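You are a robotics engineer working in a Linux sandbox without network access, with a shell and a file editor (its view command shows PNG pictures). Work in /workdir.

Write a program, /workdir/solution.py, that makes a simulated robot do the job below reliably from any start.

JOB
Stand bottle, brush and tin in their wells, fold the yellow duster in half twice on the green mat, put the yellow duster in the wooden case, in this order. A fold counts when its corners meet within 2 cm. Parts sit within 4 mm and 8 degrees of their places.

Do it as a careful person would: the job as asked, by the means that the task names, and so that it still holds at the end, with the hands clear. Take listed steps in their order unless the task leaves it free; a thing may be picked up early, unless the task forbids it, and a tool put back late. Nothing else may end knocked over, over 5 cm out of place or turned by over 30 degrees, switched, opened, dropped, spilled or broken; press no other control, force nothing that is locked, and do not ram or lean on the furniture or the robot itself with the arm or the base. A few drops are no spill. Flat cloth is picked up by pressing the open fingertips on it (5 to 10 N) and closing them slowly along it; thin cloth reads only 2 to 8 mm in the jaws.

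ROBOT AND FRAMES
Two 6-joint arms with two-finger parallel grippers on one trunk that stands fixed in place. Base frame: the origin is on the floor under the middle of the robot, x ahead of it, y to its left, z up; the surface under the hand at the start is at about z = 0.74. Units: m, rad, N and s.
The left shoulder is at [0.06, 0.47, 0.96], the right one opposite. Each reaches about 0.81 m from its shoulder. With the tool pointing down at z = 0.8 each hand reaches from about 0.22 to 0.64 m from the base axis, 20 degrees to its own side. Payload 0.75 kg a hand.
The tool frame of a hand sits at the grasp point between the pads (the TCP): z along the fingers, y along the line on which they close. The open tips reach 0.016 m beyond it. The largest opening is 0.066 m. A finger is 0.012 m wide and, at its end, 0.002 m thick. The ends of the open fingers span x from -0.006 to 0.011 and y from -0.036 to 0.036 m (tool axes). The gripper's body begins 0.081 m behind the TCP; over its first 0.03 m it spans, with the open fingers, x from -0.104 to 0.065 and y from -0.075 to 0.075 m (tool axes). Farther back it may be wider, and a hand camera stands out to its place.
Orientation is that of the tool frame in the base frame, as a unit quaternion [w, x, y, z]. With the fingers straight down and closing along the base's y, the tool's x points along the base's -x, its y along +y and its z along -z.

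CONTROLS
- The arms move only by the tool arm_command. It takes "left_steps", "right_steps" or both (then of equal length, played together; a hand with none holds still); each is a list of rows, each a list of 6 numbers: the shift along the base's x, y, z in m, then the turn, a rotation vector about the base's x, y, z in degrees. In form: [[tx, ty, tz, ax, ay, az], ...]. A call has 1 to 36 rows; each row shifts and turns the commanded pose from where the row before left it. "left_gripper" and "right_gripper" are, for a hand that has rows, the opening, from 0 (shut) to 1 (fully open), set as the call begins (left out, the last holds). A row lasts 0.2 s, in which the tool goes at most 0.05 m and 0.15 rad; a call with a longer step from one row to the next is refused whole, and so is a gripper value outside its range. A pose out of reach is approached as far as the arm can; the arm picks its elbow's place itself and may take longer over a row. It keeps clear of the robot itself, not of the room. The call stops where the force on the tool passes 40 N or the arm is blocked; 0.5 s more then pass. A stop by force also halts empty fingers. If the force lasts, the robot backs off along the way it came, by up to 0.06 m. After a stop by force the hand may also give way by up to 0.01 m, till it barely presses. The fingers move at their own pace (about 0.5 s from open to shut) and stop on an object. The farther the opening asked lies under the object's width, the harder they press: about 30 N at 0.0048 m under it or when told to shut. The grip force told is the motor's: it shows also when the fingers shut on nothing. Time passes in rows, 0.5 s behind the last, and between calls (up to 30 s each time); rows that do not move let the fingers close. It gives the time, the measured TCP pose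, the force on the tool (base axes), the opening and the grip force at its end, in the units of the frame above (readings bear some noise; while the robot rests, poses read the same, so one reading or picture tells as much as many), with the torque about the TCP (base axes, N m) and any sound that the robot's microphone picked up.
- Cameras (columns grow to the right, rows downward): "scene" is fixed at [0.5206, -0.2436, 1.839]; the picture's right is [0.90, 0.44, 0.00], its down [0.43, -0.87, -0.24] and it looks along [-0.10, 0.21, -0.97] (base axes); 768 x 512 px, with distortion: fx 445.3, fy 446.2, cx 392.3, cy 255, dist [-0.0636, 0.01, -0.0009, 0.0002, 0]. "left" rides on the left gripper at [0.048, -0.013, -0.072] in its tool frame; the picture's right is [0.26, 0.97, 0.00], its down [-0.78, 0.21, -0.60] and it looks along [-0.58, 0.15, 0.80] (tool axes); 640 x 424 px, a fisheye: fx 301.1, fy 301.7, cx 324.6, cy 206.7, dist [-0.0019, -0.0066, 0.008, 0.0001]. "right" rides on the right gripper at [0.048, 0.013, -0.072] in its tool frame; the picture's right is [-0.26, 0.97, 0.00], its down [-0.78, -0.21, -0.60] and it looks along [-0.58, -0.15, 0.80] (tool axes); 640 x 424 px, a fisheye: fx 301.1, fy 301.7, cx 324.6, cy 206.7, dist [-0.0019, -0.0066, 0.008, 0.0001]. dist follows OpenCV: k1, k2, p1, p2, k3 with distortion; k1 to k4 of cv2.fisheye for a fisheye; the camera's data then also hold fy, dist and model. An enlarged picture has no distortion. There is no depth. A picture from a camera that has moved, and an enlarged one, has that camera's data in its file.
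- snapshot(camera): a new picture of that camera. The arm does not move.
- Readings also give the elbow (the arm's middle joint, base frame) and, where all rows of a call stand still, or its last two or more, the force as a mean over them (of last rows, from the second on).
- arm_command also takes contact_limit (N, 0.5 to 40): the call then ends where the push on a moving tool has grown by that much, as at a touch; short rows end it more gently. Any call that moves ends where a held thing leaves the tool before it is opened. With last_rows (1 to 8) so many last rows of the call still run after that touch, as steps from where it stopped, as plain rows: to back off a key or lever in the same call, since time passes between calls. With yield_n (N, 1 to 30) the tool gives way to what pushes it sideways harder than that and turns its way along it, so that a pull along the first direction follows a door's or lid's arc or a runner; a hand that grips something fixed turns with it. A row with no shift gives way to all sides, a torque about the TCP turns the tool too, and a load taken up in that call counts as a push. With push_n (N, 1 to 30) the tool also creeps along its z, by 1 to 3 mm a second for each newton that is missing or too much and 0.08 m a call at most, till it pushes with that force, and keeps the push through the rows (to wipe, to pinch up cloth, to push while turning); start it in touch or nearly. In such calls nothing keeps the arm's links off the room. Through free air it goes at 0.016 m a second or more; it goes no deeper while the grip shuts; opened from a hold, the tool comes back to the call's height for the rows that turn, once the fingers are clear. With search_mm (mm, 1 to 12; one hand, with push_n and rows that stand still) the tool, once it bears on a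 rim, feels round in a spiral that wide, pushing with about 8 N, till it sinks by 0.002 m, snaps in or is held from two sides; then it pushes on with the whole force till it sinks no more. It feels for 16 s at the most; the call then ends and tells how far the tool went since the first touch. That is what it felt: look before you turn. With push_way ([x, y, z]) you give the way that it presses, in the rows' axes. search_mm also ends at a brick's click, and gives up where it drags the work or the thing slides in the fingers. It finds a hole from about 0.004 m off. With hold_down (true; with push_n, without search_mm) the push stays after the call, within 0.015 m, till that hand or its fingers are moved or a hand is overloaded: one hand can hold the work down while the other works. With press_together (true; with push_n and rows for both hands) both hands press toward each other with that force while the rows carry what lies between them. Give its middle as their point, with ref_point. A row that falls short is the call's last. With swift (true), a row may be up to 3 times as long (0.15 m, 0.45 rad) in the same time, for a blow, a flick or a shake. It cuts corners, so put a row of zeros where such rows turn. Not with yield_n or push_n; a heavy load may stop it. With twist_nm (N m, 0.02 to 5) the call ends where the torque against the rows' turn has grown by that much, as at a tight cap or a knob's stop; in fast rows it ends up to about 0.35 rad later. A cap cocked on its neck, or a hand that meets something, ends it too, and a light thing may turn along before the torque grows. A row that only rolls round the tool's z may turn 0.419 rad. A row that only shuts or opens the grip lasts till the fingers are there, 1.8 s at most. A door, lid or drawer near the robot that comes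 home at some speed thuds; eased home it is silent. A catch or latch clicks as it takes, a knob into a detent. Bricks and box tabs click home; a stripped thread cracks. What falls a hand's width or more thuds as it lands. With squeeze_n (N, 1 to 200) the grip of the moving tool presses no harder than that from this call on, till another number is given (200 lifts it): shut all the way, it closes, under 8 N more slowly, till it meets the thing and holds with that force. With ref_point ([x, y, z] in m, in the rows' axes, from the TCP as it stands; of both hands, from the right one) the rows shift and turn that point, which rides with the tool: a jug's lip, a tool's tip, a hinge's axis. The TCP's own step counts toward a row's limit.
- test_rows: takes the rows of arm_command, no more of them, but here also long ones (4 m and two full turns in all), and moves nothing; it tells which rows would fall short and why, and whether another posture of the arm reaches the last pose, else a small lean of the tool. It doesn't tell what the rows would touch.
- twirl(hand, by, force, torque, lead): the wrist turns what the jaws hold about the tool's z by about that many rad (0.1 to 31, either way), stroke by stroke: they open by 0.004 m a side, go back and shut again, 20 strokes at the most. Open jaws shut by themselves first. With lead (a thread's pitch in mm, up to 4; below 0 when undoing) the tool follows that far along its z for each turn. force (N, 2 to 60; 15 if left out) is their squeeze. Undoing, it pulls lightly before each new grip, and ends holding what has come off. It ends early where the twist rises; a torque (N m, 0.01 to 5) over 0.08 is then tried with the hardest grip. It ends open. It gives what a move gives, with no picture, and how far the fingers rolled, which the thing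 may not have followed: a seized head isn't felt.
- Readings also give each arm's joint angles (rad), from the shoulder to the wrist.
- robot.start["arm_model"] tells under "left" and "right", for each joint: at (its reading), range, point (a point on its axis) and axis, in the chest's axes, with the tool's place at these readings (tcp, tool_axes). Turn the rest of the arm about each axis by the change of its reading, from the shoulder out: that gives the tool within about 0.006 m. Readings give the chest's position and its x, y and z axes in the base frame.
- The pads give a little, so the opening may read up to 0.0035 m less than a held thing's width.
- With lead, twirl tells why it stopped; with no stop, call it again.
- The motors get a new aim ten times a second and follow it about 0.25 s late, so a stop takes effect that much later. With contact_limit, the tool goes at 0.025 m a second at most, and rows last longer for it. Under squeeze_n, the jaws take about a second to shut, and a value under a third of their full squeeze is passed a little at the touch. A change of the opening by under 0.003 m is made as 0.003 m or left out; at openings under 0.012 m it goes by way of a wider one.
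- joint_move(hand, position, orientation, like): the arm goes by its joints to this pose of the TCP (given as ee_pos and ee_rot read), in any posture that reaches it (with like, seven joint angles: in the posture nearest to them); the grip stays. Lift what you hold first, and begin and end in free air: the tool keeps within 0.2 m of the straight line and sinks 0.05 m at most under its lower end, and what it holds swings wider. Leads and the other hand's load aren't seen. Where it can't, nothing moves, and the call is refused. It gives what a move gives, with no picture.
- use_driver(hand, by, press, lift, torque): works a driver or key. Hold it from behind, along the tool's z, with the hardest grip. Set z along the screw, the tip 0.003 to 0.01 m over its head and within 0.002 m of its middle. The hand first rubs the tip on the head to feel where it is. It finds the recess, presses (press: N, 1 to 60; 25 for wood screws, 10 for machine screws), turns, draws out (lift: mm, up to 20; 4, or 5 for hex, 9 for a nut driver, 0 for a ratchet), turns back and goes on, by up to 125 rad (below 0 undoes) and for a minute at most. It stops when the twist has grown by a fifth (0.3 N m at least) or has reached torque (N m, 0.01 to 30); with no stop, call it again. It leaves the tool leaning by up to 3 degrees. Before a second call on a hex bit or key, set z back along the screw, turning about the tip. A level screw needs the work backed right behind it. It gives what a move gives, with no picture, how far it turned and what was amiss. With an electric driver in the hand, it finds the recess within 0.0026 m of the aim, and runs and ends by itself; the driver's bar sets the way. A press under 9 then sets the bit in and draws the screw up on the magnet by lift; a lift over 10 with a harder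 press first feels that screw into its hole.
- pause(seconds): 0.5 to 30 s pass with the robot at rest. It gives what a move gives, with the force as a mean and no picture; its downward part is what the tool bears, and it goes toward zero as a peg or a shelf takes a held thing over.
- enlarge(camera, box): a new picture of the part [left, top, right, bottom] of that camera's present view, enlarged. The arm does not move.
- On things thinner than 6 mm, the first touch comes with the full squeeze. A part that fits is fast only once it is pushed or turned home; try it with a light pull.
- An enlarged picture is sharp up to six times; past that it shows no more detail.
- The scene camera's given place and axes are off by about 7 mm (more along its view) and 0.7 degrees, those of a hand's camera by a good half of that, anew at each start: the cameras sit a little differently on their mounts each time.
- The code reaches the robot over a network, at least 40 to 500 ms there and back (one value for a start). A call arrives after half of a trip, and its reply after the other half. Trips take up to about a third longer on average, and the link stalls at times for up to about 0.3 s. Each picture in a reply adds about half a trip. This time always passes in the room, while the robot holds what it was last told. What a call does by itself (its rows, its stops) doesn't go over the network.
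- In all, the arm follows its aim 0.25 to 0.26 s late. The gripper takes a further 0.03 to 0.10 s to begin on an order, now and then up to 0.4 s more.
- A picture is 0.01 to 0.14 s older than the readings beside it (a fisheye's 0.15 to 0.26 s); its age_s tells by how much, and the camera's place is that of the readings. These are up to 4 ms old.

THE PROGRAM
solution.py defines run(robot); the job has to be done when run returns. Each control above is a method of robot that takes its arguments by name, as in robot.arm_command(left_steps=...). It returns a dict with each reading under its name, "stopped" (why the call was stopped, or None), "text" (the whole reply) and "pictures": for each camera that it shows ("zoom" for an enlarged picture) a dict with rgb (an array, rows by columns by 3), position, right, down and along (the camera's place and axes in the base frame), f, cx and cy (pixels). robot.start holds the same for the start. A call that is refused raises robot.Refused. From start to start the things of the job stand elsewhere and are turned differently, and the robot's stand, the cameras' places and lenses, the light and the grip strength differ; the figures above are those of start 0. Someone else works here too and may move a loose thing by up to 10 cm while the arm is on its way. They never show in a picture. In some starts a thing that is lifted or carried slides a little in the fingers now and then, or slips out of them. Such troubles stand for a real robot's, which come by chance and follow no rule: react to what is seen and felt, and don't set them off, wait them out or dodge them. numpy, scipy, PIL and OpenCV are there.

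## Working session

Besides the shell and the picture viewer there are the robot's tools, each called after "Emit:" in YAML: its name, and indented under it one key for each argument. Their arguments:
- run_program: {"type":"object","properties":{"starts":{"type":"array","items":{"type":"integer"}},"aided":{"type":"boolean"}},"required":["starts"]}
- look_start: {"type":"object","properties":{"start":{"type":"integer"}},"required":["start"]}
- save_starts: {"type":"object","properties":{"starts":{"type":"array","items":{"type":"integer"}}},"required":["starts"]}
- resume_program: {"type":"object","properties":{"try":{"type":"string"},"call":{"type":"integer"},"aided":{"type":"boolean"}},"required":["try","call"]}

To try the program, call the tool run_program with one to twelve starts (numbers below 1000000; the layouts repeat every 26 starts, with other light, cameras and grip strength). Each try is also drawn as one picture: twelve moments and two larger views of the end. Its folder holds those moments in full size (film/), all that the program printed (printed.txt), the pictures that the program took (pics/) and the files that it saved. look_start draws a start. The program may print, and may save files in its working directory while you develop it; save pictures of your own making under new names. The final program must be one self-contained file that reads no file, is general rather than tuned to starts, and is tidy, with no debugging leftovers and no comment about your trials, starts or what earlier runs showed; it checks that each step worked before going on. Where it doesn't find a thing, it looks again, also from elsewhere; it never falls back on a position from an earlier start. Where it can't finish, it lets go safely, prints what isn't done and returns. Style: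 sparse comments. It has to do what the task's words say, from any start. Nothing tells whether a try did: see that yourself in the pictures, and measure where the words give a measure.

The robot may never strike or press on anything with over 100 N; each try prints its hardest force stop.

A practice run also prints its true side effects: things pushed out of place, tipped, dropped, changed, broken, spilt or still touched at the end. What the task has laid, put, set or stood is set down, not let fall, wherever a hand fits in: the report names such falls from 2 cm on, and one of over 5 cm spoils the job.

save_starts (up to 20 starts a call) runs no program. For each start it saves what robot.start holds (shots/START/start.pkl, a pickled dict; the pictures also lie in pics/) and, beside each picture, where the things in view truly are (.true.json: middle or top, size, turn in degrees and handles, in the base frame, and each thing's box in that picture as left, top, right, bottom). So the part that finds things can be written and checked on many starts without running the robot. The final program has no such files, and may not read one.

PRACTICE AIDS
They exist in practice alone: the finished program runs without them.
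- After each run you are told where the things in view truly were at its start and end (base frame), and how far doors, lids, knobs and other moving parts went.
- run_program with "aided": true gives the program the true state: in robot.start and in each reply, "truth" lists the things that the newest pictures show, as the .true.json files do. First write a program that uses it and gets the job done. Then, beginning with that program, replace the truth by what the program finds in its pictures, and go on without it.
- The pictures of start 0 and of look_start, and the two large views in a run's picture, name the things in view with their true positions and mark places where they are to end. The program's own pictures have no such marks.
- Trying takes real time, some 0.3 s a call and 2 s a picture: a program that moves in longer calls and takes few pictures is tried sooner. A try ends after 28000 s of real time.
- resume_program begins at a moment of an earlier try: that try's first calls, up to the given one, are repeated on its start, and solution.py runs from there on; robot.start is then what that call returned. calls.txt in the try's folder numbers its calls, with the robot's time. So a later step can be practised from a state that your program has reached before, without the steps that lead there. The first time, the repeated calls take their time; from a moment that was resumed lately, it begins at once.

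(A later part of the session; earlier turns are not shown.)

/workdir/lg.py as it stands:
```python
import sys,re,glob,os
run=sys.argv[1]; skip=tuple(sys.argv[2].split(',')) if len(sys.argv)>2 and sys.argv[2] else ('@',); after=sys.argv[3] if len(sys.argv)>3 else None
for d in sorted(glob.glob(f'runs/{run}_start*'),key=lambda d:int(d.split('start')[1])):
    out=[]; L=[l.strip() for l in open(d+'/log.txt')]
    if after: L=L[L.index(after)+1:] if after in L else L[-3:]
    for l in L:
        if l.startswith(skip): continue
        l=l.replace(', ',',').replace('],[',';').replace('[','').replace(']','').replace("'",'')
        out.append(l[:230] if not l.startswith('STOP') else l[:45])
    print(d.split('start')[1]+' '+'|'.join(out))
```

```bash
cd /workdir; ls runs | grep '^127'; python3 lg.py 127 'MAT,CASE,SW,END,swiv,not done,Not done' | head -120
```

```text
127_start10
127_start13
127_start14
127_start24
127_start25
127_start30
127_start35
127_start41
127_start44
127_start49
127_start7
127_start8
7 survey 5|survey 5|case 0 0.94 818 0,0 -0.0|wall 0.83 1,1,-1 27,102|case 0 0.91 679 3,-1 3.0|bottle 1.3/8|shut 30.8 1,0,1|carried 60 30.8|-1,1,-23 3,10,13,13,13 > 0,-1,0 0/-0 0.5/1.0/57 T-2,0,0/0|well 0.75 1,0,-5 1 T-2,0,0/0|brush 0.8/0|see 0.15 0,13,2|case 0 0.91 592 0,-1 2.8|upset 446,398 (0.90,0),(0.23,90),(0.23,90),(0.23,90)|found brush 0 447,399|brush 0.8/0|shut 29.2 -1,1,-2|carried 120 29.2|-1,-2,-22 5,7,8,8,8 > -1,1,15 1/0 0.7/0.9/102 T-3,0,-14/3|> 3,3,19 1/-0 0.9/1.0/92 T-5,3,-15/0|> -3,0,1 1/0 1.0/1.0/123 T-1,-2,0/0|well 0.95 -1,0,-1 1 T-1,-2,0/0|tin 0.4/0|shut 38.2 0,1,-5|carried 60 38.2|0,0,-22 4,12,15,12,10 > -1,0,1 1/0 1.0/1.0/84 T-1,1,-2/1|well 0.98 0,-1,-2 2 T-1,1,0/0|wall 0.60 2,-2,0 11,102|case 0 0.92 240 -1,-5 -0.3|duster 0 0.073 253,287,251|astride 0.00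 0.26|astride 0.00 0.14|land 0.5>0.6 F9,-1.3>-1.4 F12|STOP row 1 (right hand): the force on the too|scoop 1:1.8,-1:1.4|at 24,-4;21,3|blunt 0|blunt 0|below 0.028 0 -55 -2|off 3,-3,1;0,2,3|e1 -2,-11,11;6,1,3|size 11,4|G True|astride 0.00 0.55|land 1.7>0.7 F10|scoop 1:2.2|dep 21,-2|up2 0.00|shift -13,7|land 3.0>2.8 F6|pin -1,-1,-1 11.7,-14.5,7.0|size 7,14|land 0.8>0.8 F10|STOP row 1 (left hand): the held thing left t|shut3 3.4|in case 17618 -90,-82 31,71|land 8.4>8.0 F5|land 8.0>7.6 F10|land 7.6>7.4 F15|wall 0.67 1,4,1 -36,102|case 0 0.96 493 4,3 1.7|HOME 8,4 1.8|in case 17988 -96,-91 26,56
8 survey 5|survey 5|case 0 0.93 629 0,0 0.1|wall 0.83 0,-1,-1 -98,102|case 0 0.85 685 -1,-2 -1.4|bottle 1.2/32|shut 30.5 1,0,-1|carried 59 30.6|1,0,-20 5,7,13,15,15 > 2,0,0 1/0 0.6/1.0/105 T-3,1,0/0|well 0.63 2,0,-1 1 T-3,2,0/0|brush 0.7/0|see 0.22 -1,11,-1|case 0 0.84 601 -3,-2 -1.1|upset 648,436 (0.75,0),(0.21,90),(0.21,90),(0.21,90)|found brush 0 649,439|brush 0.6/8|shut 29.0 2,-1,0|carried 120 29.0|1,0,-19 4,9,10,11,11 > -2,-2,0 0/0 0.8/0.8/76 T-3,0,0/0|well 0.87 0,0,0 3 T-3,0,0/0|tin 0.5/0|shut 38.3 0,0,-2|carried 60 38.3|0,-1,-17 4,10,10,10,10 > 2,0,3 0/-0 1.0/1.0/87 T-3,3,-3/2|well 0.94 1,1,-2 2 T-2,2,0/0|wall 0.77 -1,-2,0 -20,102|case 0 0.99 274 -1,0 -2.1|duster 0 0.074 253,289,253|astride 0.00 0.14|astride 0.00 0.14|land 0.4>-0.5 F6,-0.7>-2.3 F7|land -2.3>-2.4 F16|scoop -0:1.9,-2:2.2|at 26,-1;24,0|blunt 1|blunt -0|below 0.028 0 -65 2|off 0,-1,0;-2,0,2|e1 9,0,5;1,11,3|size 9,3|G True|astride 0.00 0.51|land -0.3>-0.3 F14|STOP row 1 (left hand): the force on the tool|scoop 0:2.0|dep 20,2|up2 0.00|shift -8,4|land 3.6>2.6 F5|land 2.6>2.4 F7|pin 0,1,0 12.0,-13.6,8.1|size 8,5|land 1.7>-0.1 F5|land -0.1>-0.1 F10|shut3 1.7|in case 16790 -86,-80 32,67|land 8.6>8.3 F7|wall 0.68 -1,-3,0 -36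,102|case 0 0.91 351 0,-2 1.4|HOME 4,-1 1.3|in case 17876 -91,-81 29,65
10 survey 5|survey 5|case 0 0.95 768 0,0 0.6|wall 0.93 -1,-1,1 -127,-3|case 0 0.95 745 0,1 0.3|bottle 1.3/8|shut 30.7 0,1,-2|carried 60 30.7|1,-1,-21 8,15,16,17,16 > 0,-2,-3 1/0 0.7/0.9/153 T-3,3,0/1|well 0.90 1,-1,-2 0 T-3,2,0/0|brush -1.4/0|see 0.00 0,0,0|case 0 0.95 628 -1,-1 0.1|upset 234,-276 |upset 478,428 (0.80,0),(0.21,90),(0.21,90),(0.20,90)|found brush 0 478,428|brush 0.8/0|shut 29.1 0,0,-4|carried 101 29.1|-2,-1,-22 1,1,1,4,7,6,7 > 4,0,12 8/-0 0.7/1.0/56 T-1,9,-8/13|> 7,1,9 8/0 0.8/0.9/95 T-2,6,-8/12|> 3,1,8 6/-0 0.8/0.8/121 T-2,1,-7/11|1,-2,-16 3,10,13,16,13 > 0,1,5 5/-0 0.8/0.9/132 T-3,1,-5/2|> 0,0,5 1/-0 0.9/0.9/126 T-2,0,-4/3|> 0,0,5 0/-0 0.8/0.9/128 T-2,0,-4/4|1,-1,-16 5,6,8,13,13 > 0,1,4 2/0 0.9/0.9/134 T-2,0,-4/6|well 1.00 1,0,0 2 T-2,1,0/0|tin 0.4/0|shut 38.4 -1,0,-3|carried 61 38.4|0,1,-21 9,13,13,13,13 > -1,-1,3 0/-0 0.9/1.0/84 T0,2,-4/0|well 0.97 0,-1,-1 1 T-1,2,0/0|wall 0.73 -2,-1,-1 -20,102|case 0 0.98 435 0,-2 -2.0|duster 0 0.072 252,285,251|astride 0.00 0.14|astride 0.00 0.14|land 1.1>1.0 F13,1.1>0.4 F10|scoop 1:1.9,0:2.2|at 26,-4;27,4|blunt 0|blunt 0|blunt 1|below 0.022 -0.015 -62 -2|off -1,-1,-1;0,-1,0|e1 11,0,4;17,11,1|size 11,5|G True|astride 0.00 0.51|land 1.7>1.6 F13|STOP row 1 (left hand): the force on the tool|scoop 2:1.9|dep 22,0|up2 0.00|shift -6,4|land 3.5>3.2 F4|pin 0,0,-1 12.6,-13.3,6.5|size 5,13|land 1.0>1.0 F12|shut3 8.6|in case 16563 -92,-71 33,71|land 8.2>7.9 F4|wall 0.66 -2,1,0 -51,102|case 0 0.89 412 1,2 2.9|HOME 5,3 2.3|in case 18590 -96,-76 33,66
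13 survey 5|survey 5|case 0 0.94 814 0,0 0.5|tin 1.5/0|shut 38.2 -1,0,-1|carried 20 38.2|wall 0.92 1,-1,0 -127,58|case 0 0.93 750 1,0 0.0|bottle 1.3/16|shut 30.7 -2,0,-2|carried 59 30.7|-2,1,-24 4,7,11,13,13 > 0,-1,-1 0/0 0.8/0.9/210 T-3,3,-2/1|well 0.95 1,-1,-1 0 T-3,2,0/0|brush 0.8/0|shut 29.0 0,-1,-2|carried 40 29.0|-1,1,-18 1,2,2,8,10,12 > 0,-1,1 0/0 0.8/0.9/136 T-1,0,-1/1|well 0.98 0,-1,0 2 T-1,0,0/0|tin 0.5/0|shut 38.2 0,0,0|carried 60 38.2|1,1,-17 5,11,14,13,13 > 2,1,-2 0/0 0.9/1.0/94 T-3,1,0/0|well 1.00 1,1,-1 2 T-3,1,0/0|wall 0.77 1,-2,1 -4,102|case 0 0.86 341 1,-2 -2.3|duster 0 0.073 252,288,252|astride 0.00 0.14|astride 0.00 0.14|land 0.6>0.4 F10,0.7>0.5 F20|STOP row 1 (right hand): the force on the too|scoop 1:1.9,1:2.1|at 22,-5;23,7|blunt 0|blunt 0|below 0.028 0 -60 -1|off 2,-1,1;0,2,2|e1 3,3,12;-8,18,2|size 4,6|G True|astride 0.00 0.51|land 1.1>0.8 F12|scoop 1:1.9|dep 21,-3|up2 0.00|shift -7,4|land 3.1>2.6 F6|pin 0,-1,0 11.7,-12.8,7.2|size 8,12|land 0.6>0.6 F10|shut3 1.9|in case 17769 -86,-86 38,66|land 8.9>8.5 F3|land 8.5>8.0 F6|land 8.0>7.6 F10|land 7.6>7.3 F14|wall 0.69 0,1,1 -36,102|case 0 0.93 439 0,1 1.7|HOME 3,1 1.3|in case 19635 -93,-101 34,60
14 survey 5|survey 5|case 0 0.88 658 0,0 0.1|brush 1.4/0|shut 29.0 0,0,-1|carried 21 29.0|wall 0.79 -1,0,0 -67,102|case 0 0.92 624 2,0 1.2|bottle 1.2/0|shut 30.6 -3,0,-5|carried 58 30.6|2,0,-23 9,14,14,14,14 > -1,-1,0 0/-0 0.4/0.7/45 T1,0,0/0|well 0.72 0,0,-4 0 T1,1,0/0|brush 0.8/0|shut 29.0 -1,0,-1|carried 40 29.0|0,1,-20 4,6,13,15,16 > 1,0,0 1/0 0.7/0.9/117 T-1,1,0/1|well 0.99 1,-1,0 1 T-1,1,0/0|tin 0.2/16|shut 38.2 3,1,-1|carried 59 38.2|1,1,-15 4,10,7,5,5,5,5 > 5,-6,13 1/0 0.9/0.8/56 T2,7,-15/1|> 0,0,2 0/0 0.8/0.7/22 T0,0,-4/1|well 0.94 0,1,-2 2 T0,1,0/0|wall 0.67 -2,-1,1 11,102|case 0 0.97 311 -1,-2 -1.2|duster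 0 0.072 253,285,252|astride 0.00 0.42|astride 0.00 0.06|land 3.9>-0.9 F3,0.5>0.2 F25|land -0.9>-2.6 F7|land -2.6>-2.6 F12|STOP row 1 (right hand): the force on the too|scoop -1:1.8,1:0.9|at 26,4;21,0|blunt 1|blunt 1|below 0.028 0 -50 -4|off 0,1,0;0,0,1|e1 10,-4,18;6,12,1|size 4,6|G True|astride 0.00 0.39|land 1.1>-2.3 F7|land -2.3>-2.5 F14|scoop -2:2.1|dep 21,-1|up2 0.00|shift -8,4|land 2.7>2.5 F5|pin 0,1,0 9.4,-10.9,7.8|size 16,15|land 1.2>-0.7 F5|land -0.7>-0.8 F11|shut3 1.6|in case 18575 -89,-92 47,78|land 10.0>8.4 F4|land 8.4>7.6 F6|land 7.6>7.3 F13|wall 0.68 -2,2,3 -20,102|case 0 0.86 388 -1,1 1.2|HOME 3,3 1.2|in case 22683 -111,-93 44,71
24 survey 5|survey 5|case 0 0.86 640 0,0 0.4|bottle 1.5/0|shut 30.8 0,0,-1|carried 21 30.8|brush 1.4/0|shut 29.3 0,-3,-1|carried 21 29.3|wall 0.83 -1,1,1 -98,102|case 0 0.89 612 1,-3 0.3|bottle 1.4/16|shut 30.8 0,-3,-1|carried 61 30.8|-2,1,-21 7,14,15,15,15 > -2,0,-3 0/-0 0.8/0.9/193 T-1,2,-1/2|well 0.95 1,-1,-1 0 T-2,1,0/0|brush 0.8/0|shut 29.3 -1,-1,0|carried 39 29.3|-1,2,-17 5,13,16,16,16 > 1,0,0 1/0 0.9/0.9/133 T-1,2,0/0|well 0.94 1,-1,0 2 T-1,2,0/0|tin 0.5/0|shut 38.5 0,0,-1|carried 60 38.5|-1,0,-22 6,14,14,14,14 > 0,2,-1 1/-0 1.0/1.0/92 T-2,0,0/1|well 0.90 0,1,-2 1 T-1,0,0/0|wall 0.78 -2,2,1 11,102|case 0 0.90 298 -1,-3 -1.0|duster 0 0.073 253,286,252|land 0.3>0.1 F9|duster 0 0.072 252,285,252|astride 0.00 0.38|astride 0.00 0.10|land 0.2>-1.7 F6,-0.2>-0.3 F16|land -1.7>-1.7 F10|STOP row 1 (right hand): the force on the too|scoop -2:2.0,-1:2.0|at 24,-1;21,0|blunt 0|blunt 0|blunt 1|below 0.022 -0.015 -61 -4|off 3,0,2;0,0,-1|e1 7,-5,13;6,16,2|size 2,2|G True|astride 0.00 0.51|land 0.9>-1.0 F8|land -1.0>-1.2 F16|STOP row 1 (left hand): the force on the tool|scoop -1:2.2|dep 22,2|up2 0.00|shift -15,8|land 3.1>2.8 F3|pin -1,-1,-1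 11.5,-13.6,6.1|size 6,4|land -0.3>-0.3 F11|shut3 7.3|in case 15983 -94,-74 22,75|land 9.6>9.4 F10|wall 0.77 -1,5,2 -20,102|case 0 0.86 379 -3,3 1.8|HOME 2,5 1.4|in case 18788 -103,-79 24,68
25 survey 5|survey 5|case 0 0.97 843 0,0 0.6|tin 1.5/0|shut 38.4 -1,0,-2|carried 20 38.4|wall 0.82 1,-1,-1 -99,102|case 0 0.94 705 6,5 2.7|bottle 1.2/0|shut 30.8 4,0,6|carried 58 30.7|1,0,-16 8,13,13,13,13 > 1,-1,1 1/-0 0.6/0.7/77 T-2,2,0/0|well 0.78 2,0,-5 1 T-2,2,0/0|brush 0.8/10 0.18|shut 29.3 -1,-2,0|carried 119 29.3|3,-1,-20 10,14,15,14,14 > 1,0,1 1/0 0.9/0.9/93 T-1,1,-1/1|well 0.91 1,0,0 1 T-1,2,0/0|tin 0.5/0|shut 38.4 2,0,1|carried 59 38.4|4,0,-20 4,13,14,13,13 > 1,0,-1 1/-0 0.9/1.0/73 T-2,3,0/0|well 0.97 1,0,-2 1 T-2,3,0/0|wall 0.62 0,-3,1 11,102|case 0 0.98 376 4,-3 -1.7|duster 0 0.072 253,285,251|land -0.2>-0.6 F5|land -0.6>-0.7 F10|duster 0 0.072 252,283,252|astride 0.00 0.50|astride 0.00 0.14|land 0.8>0.5 F6,-0.3>-0.6 F7|scoop 1:1.7,-1:2.1|at 22,-2;26,-3|blunt 1|blunt 0|below 0.028 0 -54 0|off 0,-1,2;1,-2,-3|e1 -1,-11,2;11,3,7|size 6,7|G True|astride 0.00 0.39|land 1.1>1.0 F10|STOP row 1 (left hand): the force on the tool|scoop 1:2.0|dep 21,0|up2 0.00|shift -13,7|land 3.6>3.5 F4|pin 0,1,-1 10.5,-13.9,6.0|size 14,20|land 1.1>0.8 F10|shut3 3.1|in case 19498 -97,-79 39,82|land 8.3>7.0 F3|land 7.0>6.2 F6|land 6.2>6.1 F12|STOP row 2 (left hand): the force on the tool|wall 1.00 -8,0,3 -127,81|case 0 0.27 102 35,-22 0.6|case 1 0.29 83 28,0 0.9|case 2 0.02 8 2,-1 -88.8|case 3 0.00 0 0,0 -89.8|Stopped: the case is not in sight. Not done: put the duster in the case; bring the case back to its place.
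30 survey 5|survey 5|case 0 0.85 636 0,0 0.1|wall 0.81 -1,2,0 -99,102|case 0 0.77 577 0,1 1.4|bottle 1.3/24|shut 30.7 0,0,2|carried 61 30.7|2,1,-16 4,9,14,14,14 > 2,2,0 0/-0 0.4/0.7/25 T0,2,0/0|well 0.61 0,0,0 1 T0,2,0/0|brush 0.8/0|shut 29.1 1,2,-2|carried 121 29.1|-1,-1,-18 4,5,12,15,15 > 0,-1,0 1/-0 0.8/0.8/132 T0,1,0/0|well 0.91 0,0,0 1 T0,1,0/0|tin 0.5/0|shut 38.4 -1,1,-1|carried 61 38.4|-2,0,-20 8,12,13,13,12 > 0,-1,0 0/0 1.0/1.0/95 T1,1,-2/1|well 0.85 -1,0,-2 1 T1,1,0/0|wall 0.69 -1,0,0 11,102|case 0 0.89 278 -4,-3 -2.0|duster 0 0.072 251,287,251|astride 0.00 0.42|astride 0.00 0.14|land 4.0>0.6 F7,-1.2>-1.4 F6|land 0.6>0.5 F10|scoop 1:1.5,-2:2.2|at 26,-4;25,0|blunt 1|blunt 1|below 0.028 0 -57 -3|off 2,0,1;0,1,1|e1 8,-4,5;5,10,3|size 15,1|G True|astride 0.00 0.55|land 1.2>0.8 F10|scoop 1:1.9|dep 21,-3|up2 0.00|shift -6,3|land 3.8>2.4 F5|land 2.4>2.9 F4|pin 0,0,0 4.9,-7.3,4.5|size 3,15|land 1.3>0.8 F8|shut3 3.7|in case 18508 -89,-64 52,80|land 8.4>6.0 F3|land 6.0>5.0 F3|land 5.0>4.3 F7|land 4.3>4.2 F12|wall 0.81 0,5,-1 -98,102|case 0 0.77 346 6,7 4.1|wall 0.79 -1,1,-1 -127,-80|case 0 0.83 384 1,1 1.4|HOME -5,0 1.4|in case 19108 -85,-86 51,63
35 survey 5|survey 5|case 0 0.90 735 0,0 -0.2|tin 1.5/0|see 0.00 0,0,0|case 0 0.89 728 0,0 -0.2|upset 280,184 (0.93,0)|found tin 0 280,183|tin 1.5/0|shut 38.4 0,0,-1|carried 20 38.4|wall 0.85 0,1,1 -99,102|case 0 0.79 526 4,1 1.7|bottle 1.3/16|shut 30.8 0,-1,0|carried 58 30.8|1,0,-21 9,15,15,14,14 > -1,4,-1 0/0 0.6/0.9/63 T-3,-1,0/1|well 0.77 1,2,-4 1 T-3,-1,0/0|brush 0.8/0|shut 29.2 -1,1,-3|carried 119 29.2|0,-3,-22 10,13,13,13,13 > -1,0,0 1/-0 0.9/0.8/132 T0,1,0/0|well 1.00 -1,-1,0 2 T0,1,0/0|tin 0.5/0|shut 38.4 -1,-1,-1|STOP row 3 (left hand): the held thing left t|SLIPPED T154,-258,5/0|case 0 0.81 338 -2,-4 1.5|upset 330,314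 (0.63,0)|found tin 0 329,315|tin 0.4/0|shut 38.4 0,1,-1|carried 59 38.4|1,1,-21 5,12,15,14,16 > -1,-1,-1 1/0 0.9/1.0/65 T-1,2,0/2|well 0.92 -2,-3,-2 5 T-1,3,0/0|wall 0.70 0,1,2 11,102|case 0 0.98 363 -3,0 -1.1|duster 0 0.072 250,287,251|land -0.3>-0.5 F8|duster 0 0.072 252,286,252|astride 0.00 0.50|astride 0.00 0.14|land 0.7>0.3 F7,-1.4>-1.8 F12|scoop 0:1.6,-2:3.6|at 25,-1;21,1|blunt 1|blunt 1|below 0.028 0 -53 0|off -1,-1,0;-1,-1,0|e1 6,-6,8;5,9,2|size 5,6|G True|astride 0.00 0.35|land 2.3>0.4 F9|land 0.4>0.4 F15|STOP row 1 (left hand): the force on the tool|scoop 1:2.0|dep 21,-2|up2 0.00|shift -8,4|land 3.5>3.4 F5|pin 1,-1,0 9.9,-11.6,8.9|size 9,7|land 2.1>0.9 F6|land 0.9>0.8 F11|shut3 2.8|in case 14763 -91,-75 25,74|land 9.1>8.9 F12|wall 0.69 1,1,3 -36,102|case 0 0.89 439 2,1 1.2|HOME 5,3 1.5|in case 17624 -109,-82 16,68
41 survey 5|survey 5|case 0 0.91 702 0,0 -0.3|tin 1.5/0|shut 38.1 1,0,-3|carried 20 38.1|wall 0.86 1,0,-1 -98,102|case 0 0.87 656 2,0 1.4|bottle 1.3/16|shut 30.5 0,0,0|carried 60 30.5|-1,3,-22 5,11,15,15,14 > 1,1,-1 0/-0 0.6/1.0/122 T-3,1,0/1|well 0.81 3,0,-3 1 T-3,2,0/0|brush 0.8/0|shut 29.1 2,1,-3|carried 121 29.1|0,-3,-22 4,4,5,10,15 > 0,0,0 0/1 0.9/0.9/142 T-1,1,0/0|well 1.00 0,0,0 1 T-1,1,0/0|tin 0.5/0|shut 38.4 0,-1,-2|carried 60 38.4|-4,0,-19 7,15,15,15,15 > 1,0,-2 0/-0 1.0/1.0/74 T-2,2,0/0|well 0.99 0,1,-2 0 T-2,1,0/0|wall 0.82 -1,-1,0 11,102|case 0 0.77 249 -6,0 -1.7|duster 0 0.074 255,289,254|astride 0.00 0.46|astride 0.00 0.14|land 2.4>0.3 F6,-0.9>-1.0 F14|land 0.3>0.2 F12|STOP row 1 (left hand): the force on the tool|scoop 0:1.4,-0:1.7|at 23,0;21,-1|blunt 1|blunt 1|below 0.028 0 -58 -1|off -1,-2,-4;2,-3,-5|e1 -3,-14,3;11,-1,4|size 10,0|G True|astride 0.00 0.47|land 0.6>0.7 F11|scoop 1:7.8|dep 21,-2|up2 0.00|shift -6,4|land 3.8>2.4 F3|land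 2.4>1.6 F6|land 1.6>1.5 F8|pin 0,0,0 11.4,-12.6,8.2|size 9,8|land -0.2>-0.4 F8|shut3 3.1|in case 16599 -95,-67 32,74|land 6.9>6.4 F7|land 6.4>6.5 F11|wall 0.70 0,0,0 -36,102|case 0 0.90 406 1,0 0.9|HOME 5,3 1.2|in case 18011 -99,-75 26,67
44 survey 5|survey 5|case 0 0.91 588 0,0 0.7|tin 1.5/0|shut 38.3 1,-1,-2|carried 20 38.3|wall 0.82 -1,-1,1 -98,102|case 0 0.86 565 3,1 2.1|bottle 1.3/32|shut 30.7 1,-1,0|carried 59 30.7|2,1,-17 7,13,15,14,15 > 0,2,0 1/0 0.6/0.5/33 T-2,0,0/1|well 0.53 -3,0,0 1 T-2,1,0/0|brush 0.8/0|shut 29.0 0,-1,0|carried 120 29.0|2,-2,-19 3,3,10,14,13 > -2,0,0 0/0 1.0/0.9/140 T-1,-1,0/0|well 0.98 -2,0,0 1 T-1,-1,0/0|tin 0.3/8|shut 38.3 0,1,-1|carried 60 38.3|-2,3,-22 12,11,13,1,2,0,-5 > 4,-7,14 0/0 0.9/0.9/82 T1,10,-15/1|> 0,0,-1 0/-0 1.0/0.9/38 T-1,2,0/1|well 0.99 0,1,-2 0 T-1,2,0/0|wall 0.68 1,-3,1 11,102|case 0 0.96 309 2,-5 -0.4|duster 0 0.072 252,285,253|astride 0.00 0.22|astride 0.00 0.14|land 0.1>0.0 F7,0.6>0.5 F20|STOP row 1 (right hand): the force on the too|scoop 0:1.7,1:2.0|at 23,-1;22,-2|OFFSET -1,1,-40|OFFSET -2,5,26|blunt 1|blunt 1|below 0.028 0 -55 -3|off -1,0,-2;-1,0,-1|e1 0,-9,11;7,8,4|size 6,6|G True|astride 0.00 0.47|land 0.5>0.1 F10|STOP row 1 (left hand): the force on the tool|scoop 1:2.3|dep 21,1|up2 0.00|shift -11,5|land 2.3>2.4 F5|pin -1,0,-1 9.9,-12.5,7.1|size 10,3|land 2.0>0.0 F5|land 0.0>-0.0 F8|shut3 3.0|in case 15278 -79,-69 37,72|land 8.2>7.3 F6|land 7.3>6.9 F10|wall 0.78 -2,2,1 -20,102|case 0 0.94 304 -1,2 2.0|HOME 4,2 1.3|in case 17119 -85,-78 34,64
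49 survey 5|survey 5|case 0 0.75 502 0,0 -0.1|tin 1.5/0|shut 38.2 -1,-1,-3|carried 20 38.2|wall 0.97 0,-1,3 -127,-3|case 0 0.71 478 -1,3 -0.1|bottle 1.3/16|shut 30.7 1,0,-1|carried 62 30.7|0,0,-20 9,15,16,15,15 > 2,1,-1 0/-0 0.7/1.0/45 T-1,-3,0/1|well 0.81 1,2,-3 1 T-2,-2,0/0|brush 0.8/0|shut 29.1 2,0,-2|carried 121 29.1|-1,-1,-21 7,9,10,15,16 > -2,2,5 1/0 0.9/0.9/90 T-3,0,-3/4|> -1,2,2 1/0 0.8/0.9/94 T-3,1,-1/2|well 0.98 0,0,0 2 T-2,1,0/0|tin 0.5/0|shut 38.5 -1,2,0|carried 60 38.5|0,-3,-21 9,14,14,14,14 > 1,-1,-1 1/0 1.0/1.0/82 T0,2,0/1|well 0.97 1,-1,-2 1 T0,2,0/0|wall 0.77 -5,-4,0 -20,102|case 0 0.87 255 -2,-2 -2.3|duster 0 0.072 251,286,252|astride 0.00 0.14|astride 0.00 0.14|land 0.4>0.2 F10,0.9>0.7 F12|scoop 0:1.8,0:2.6|at 23,1;25,8|blunt 1|blunt 1|below 0.028 0 -57 5|off 0,-3,-4;-1,0,0|e1 -56,-48,4;26,-3,64|AGAIN the duster is not in sight|duster 1 0.002 41,70,19|duster 3 0.004 110,1,124|duster 4 0.001 39,56,39|Stopped: the duster is not seen lying open. Not done: fold the duster twice; put the duster in the case; bring the case back to its place.
```

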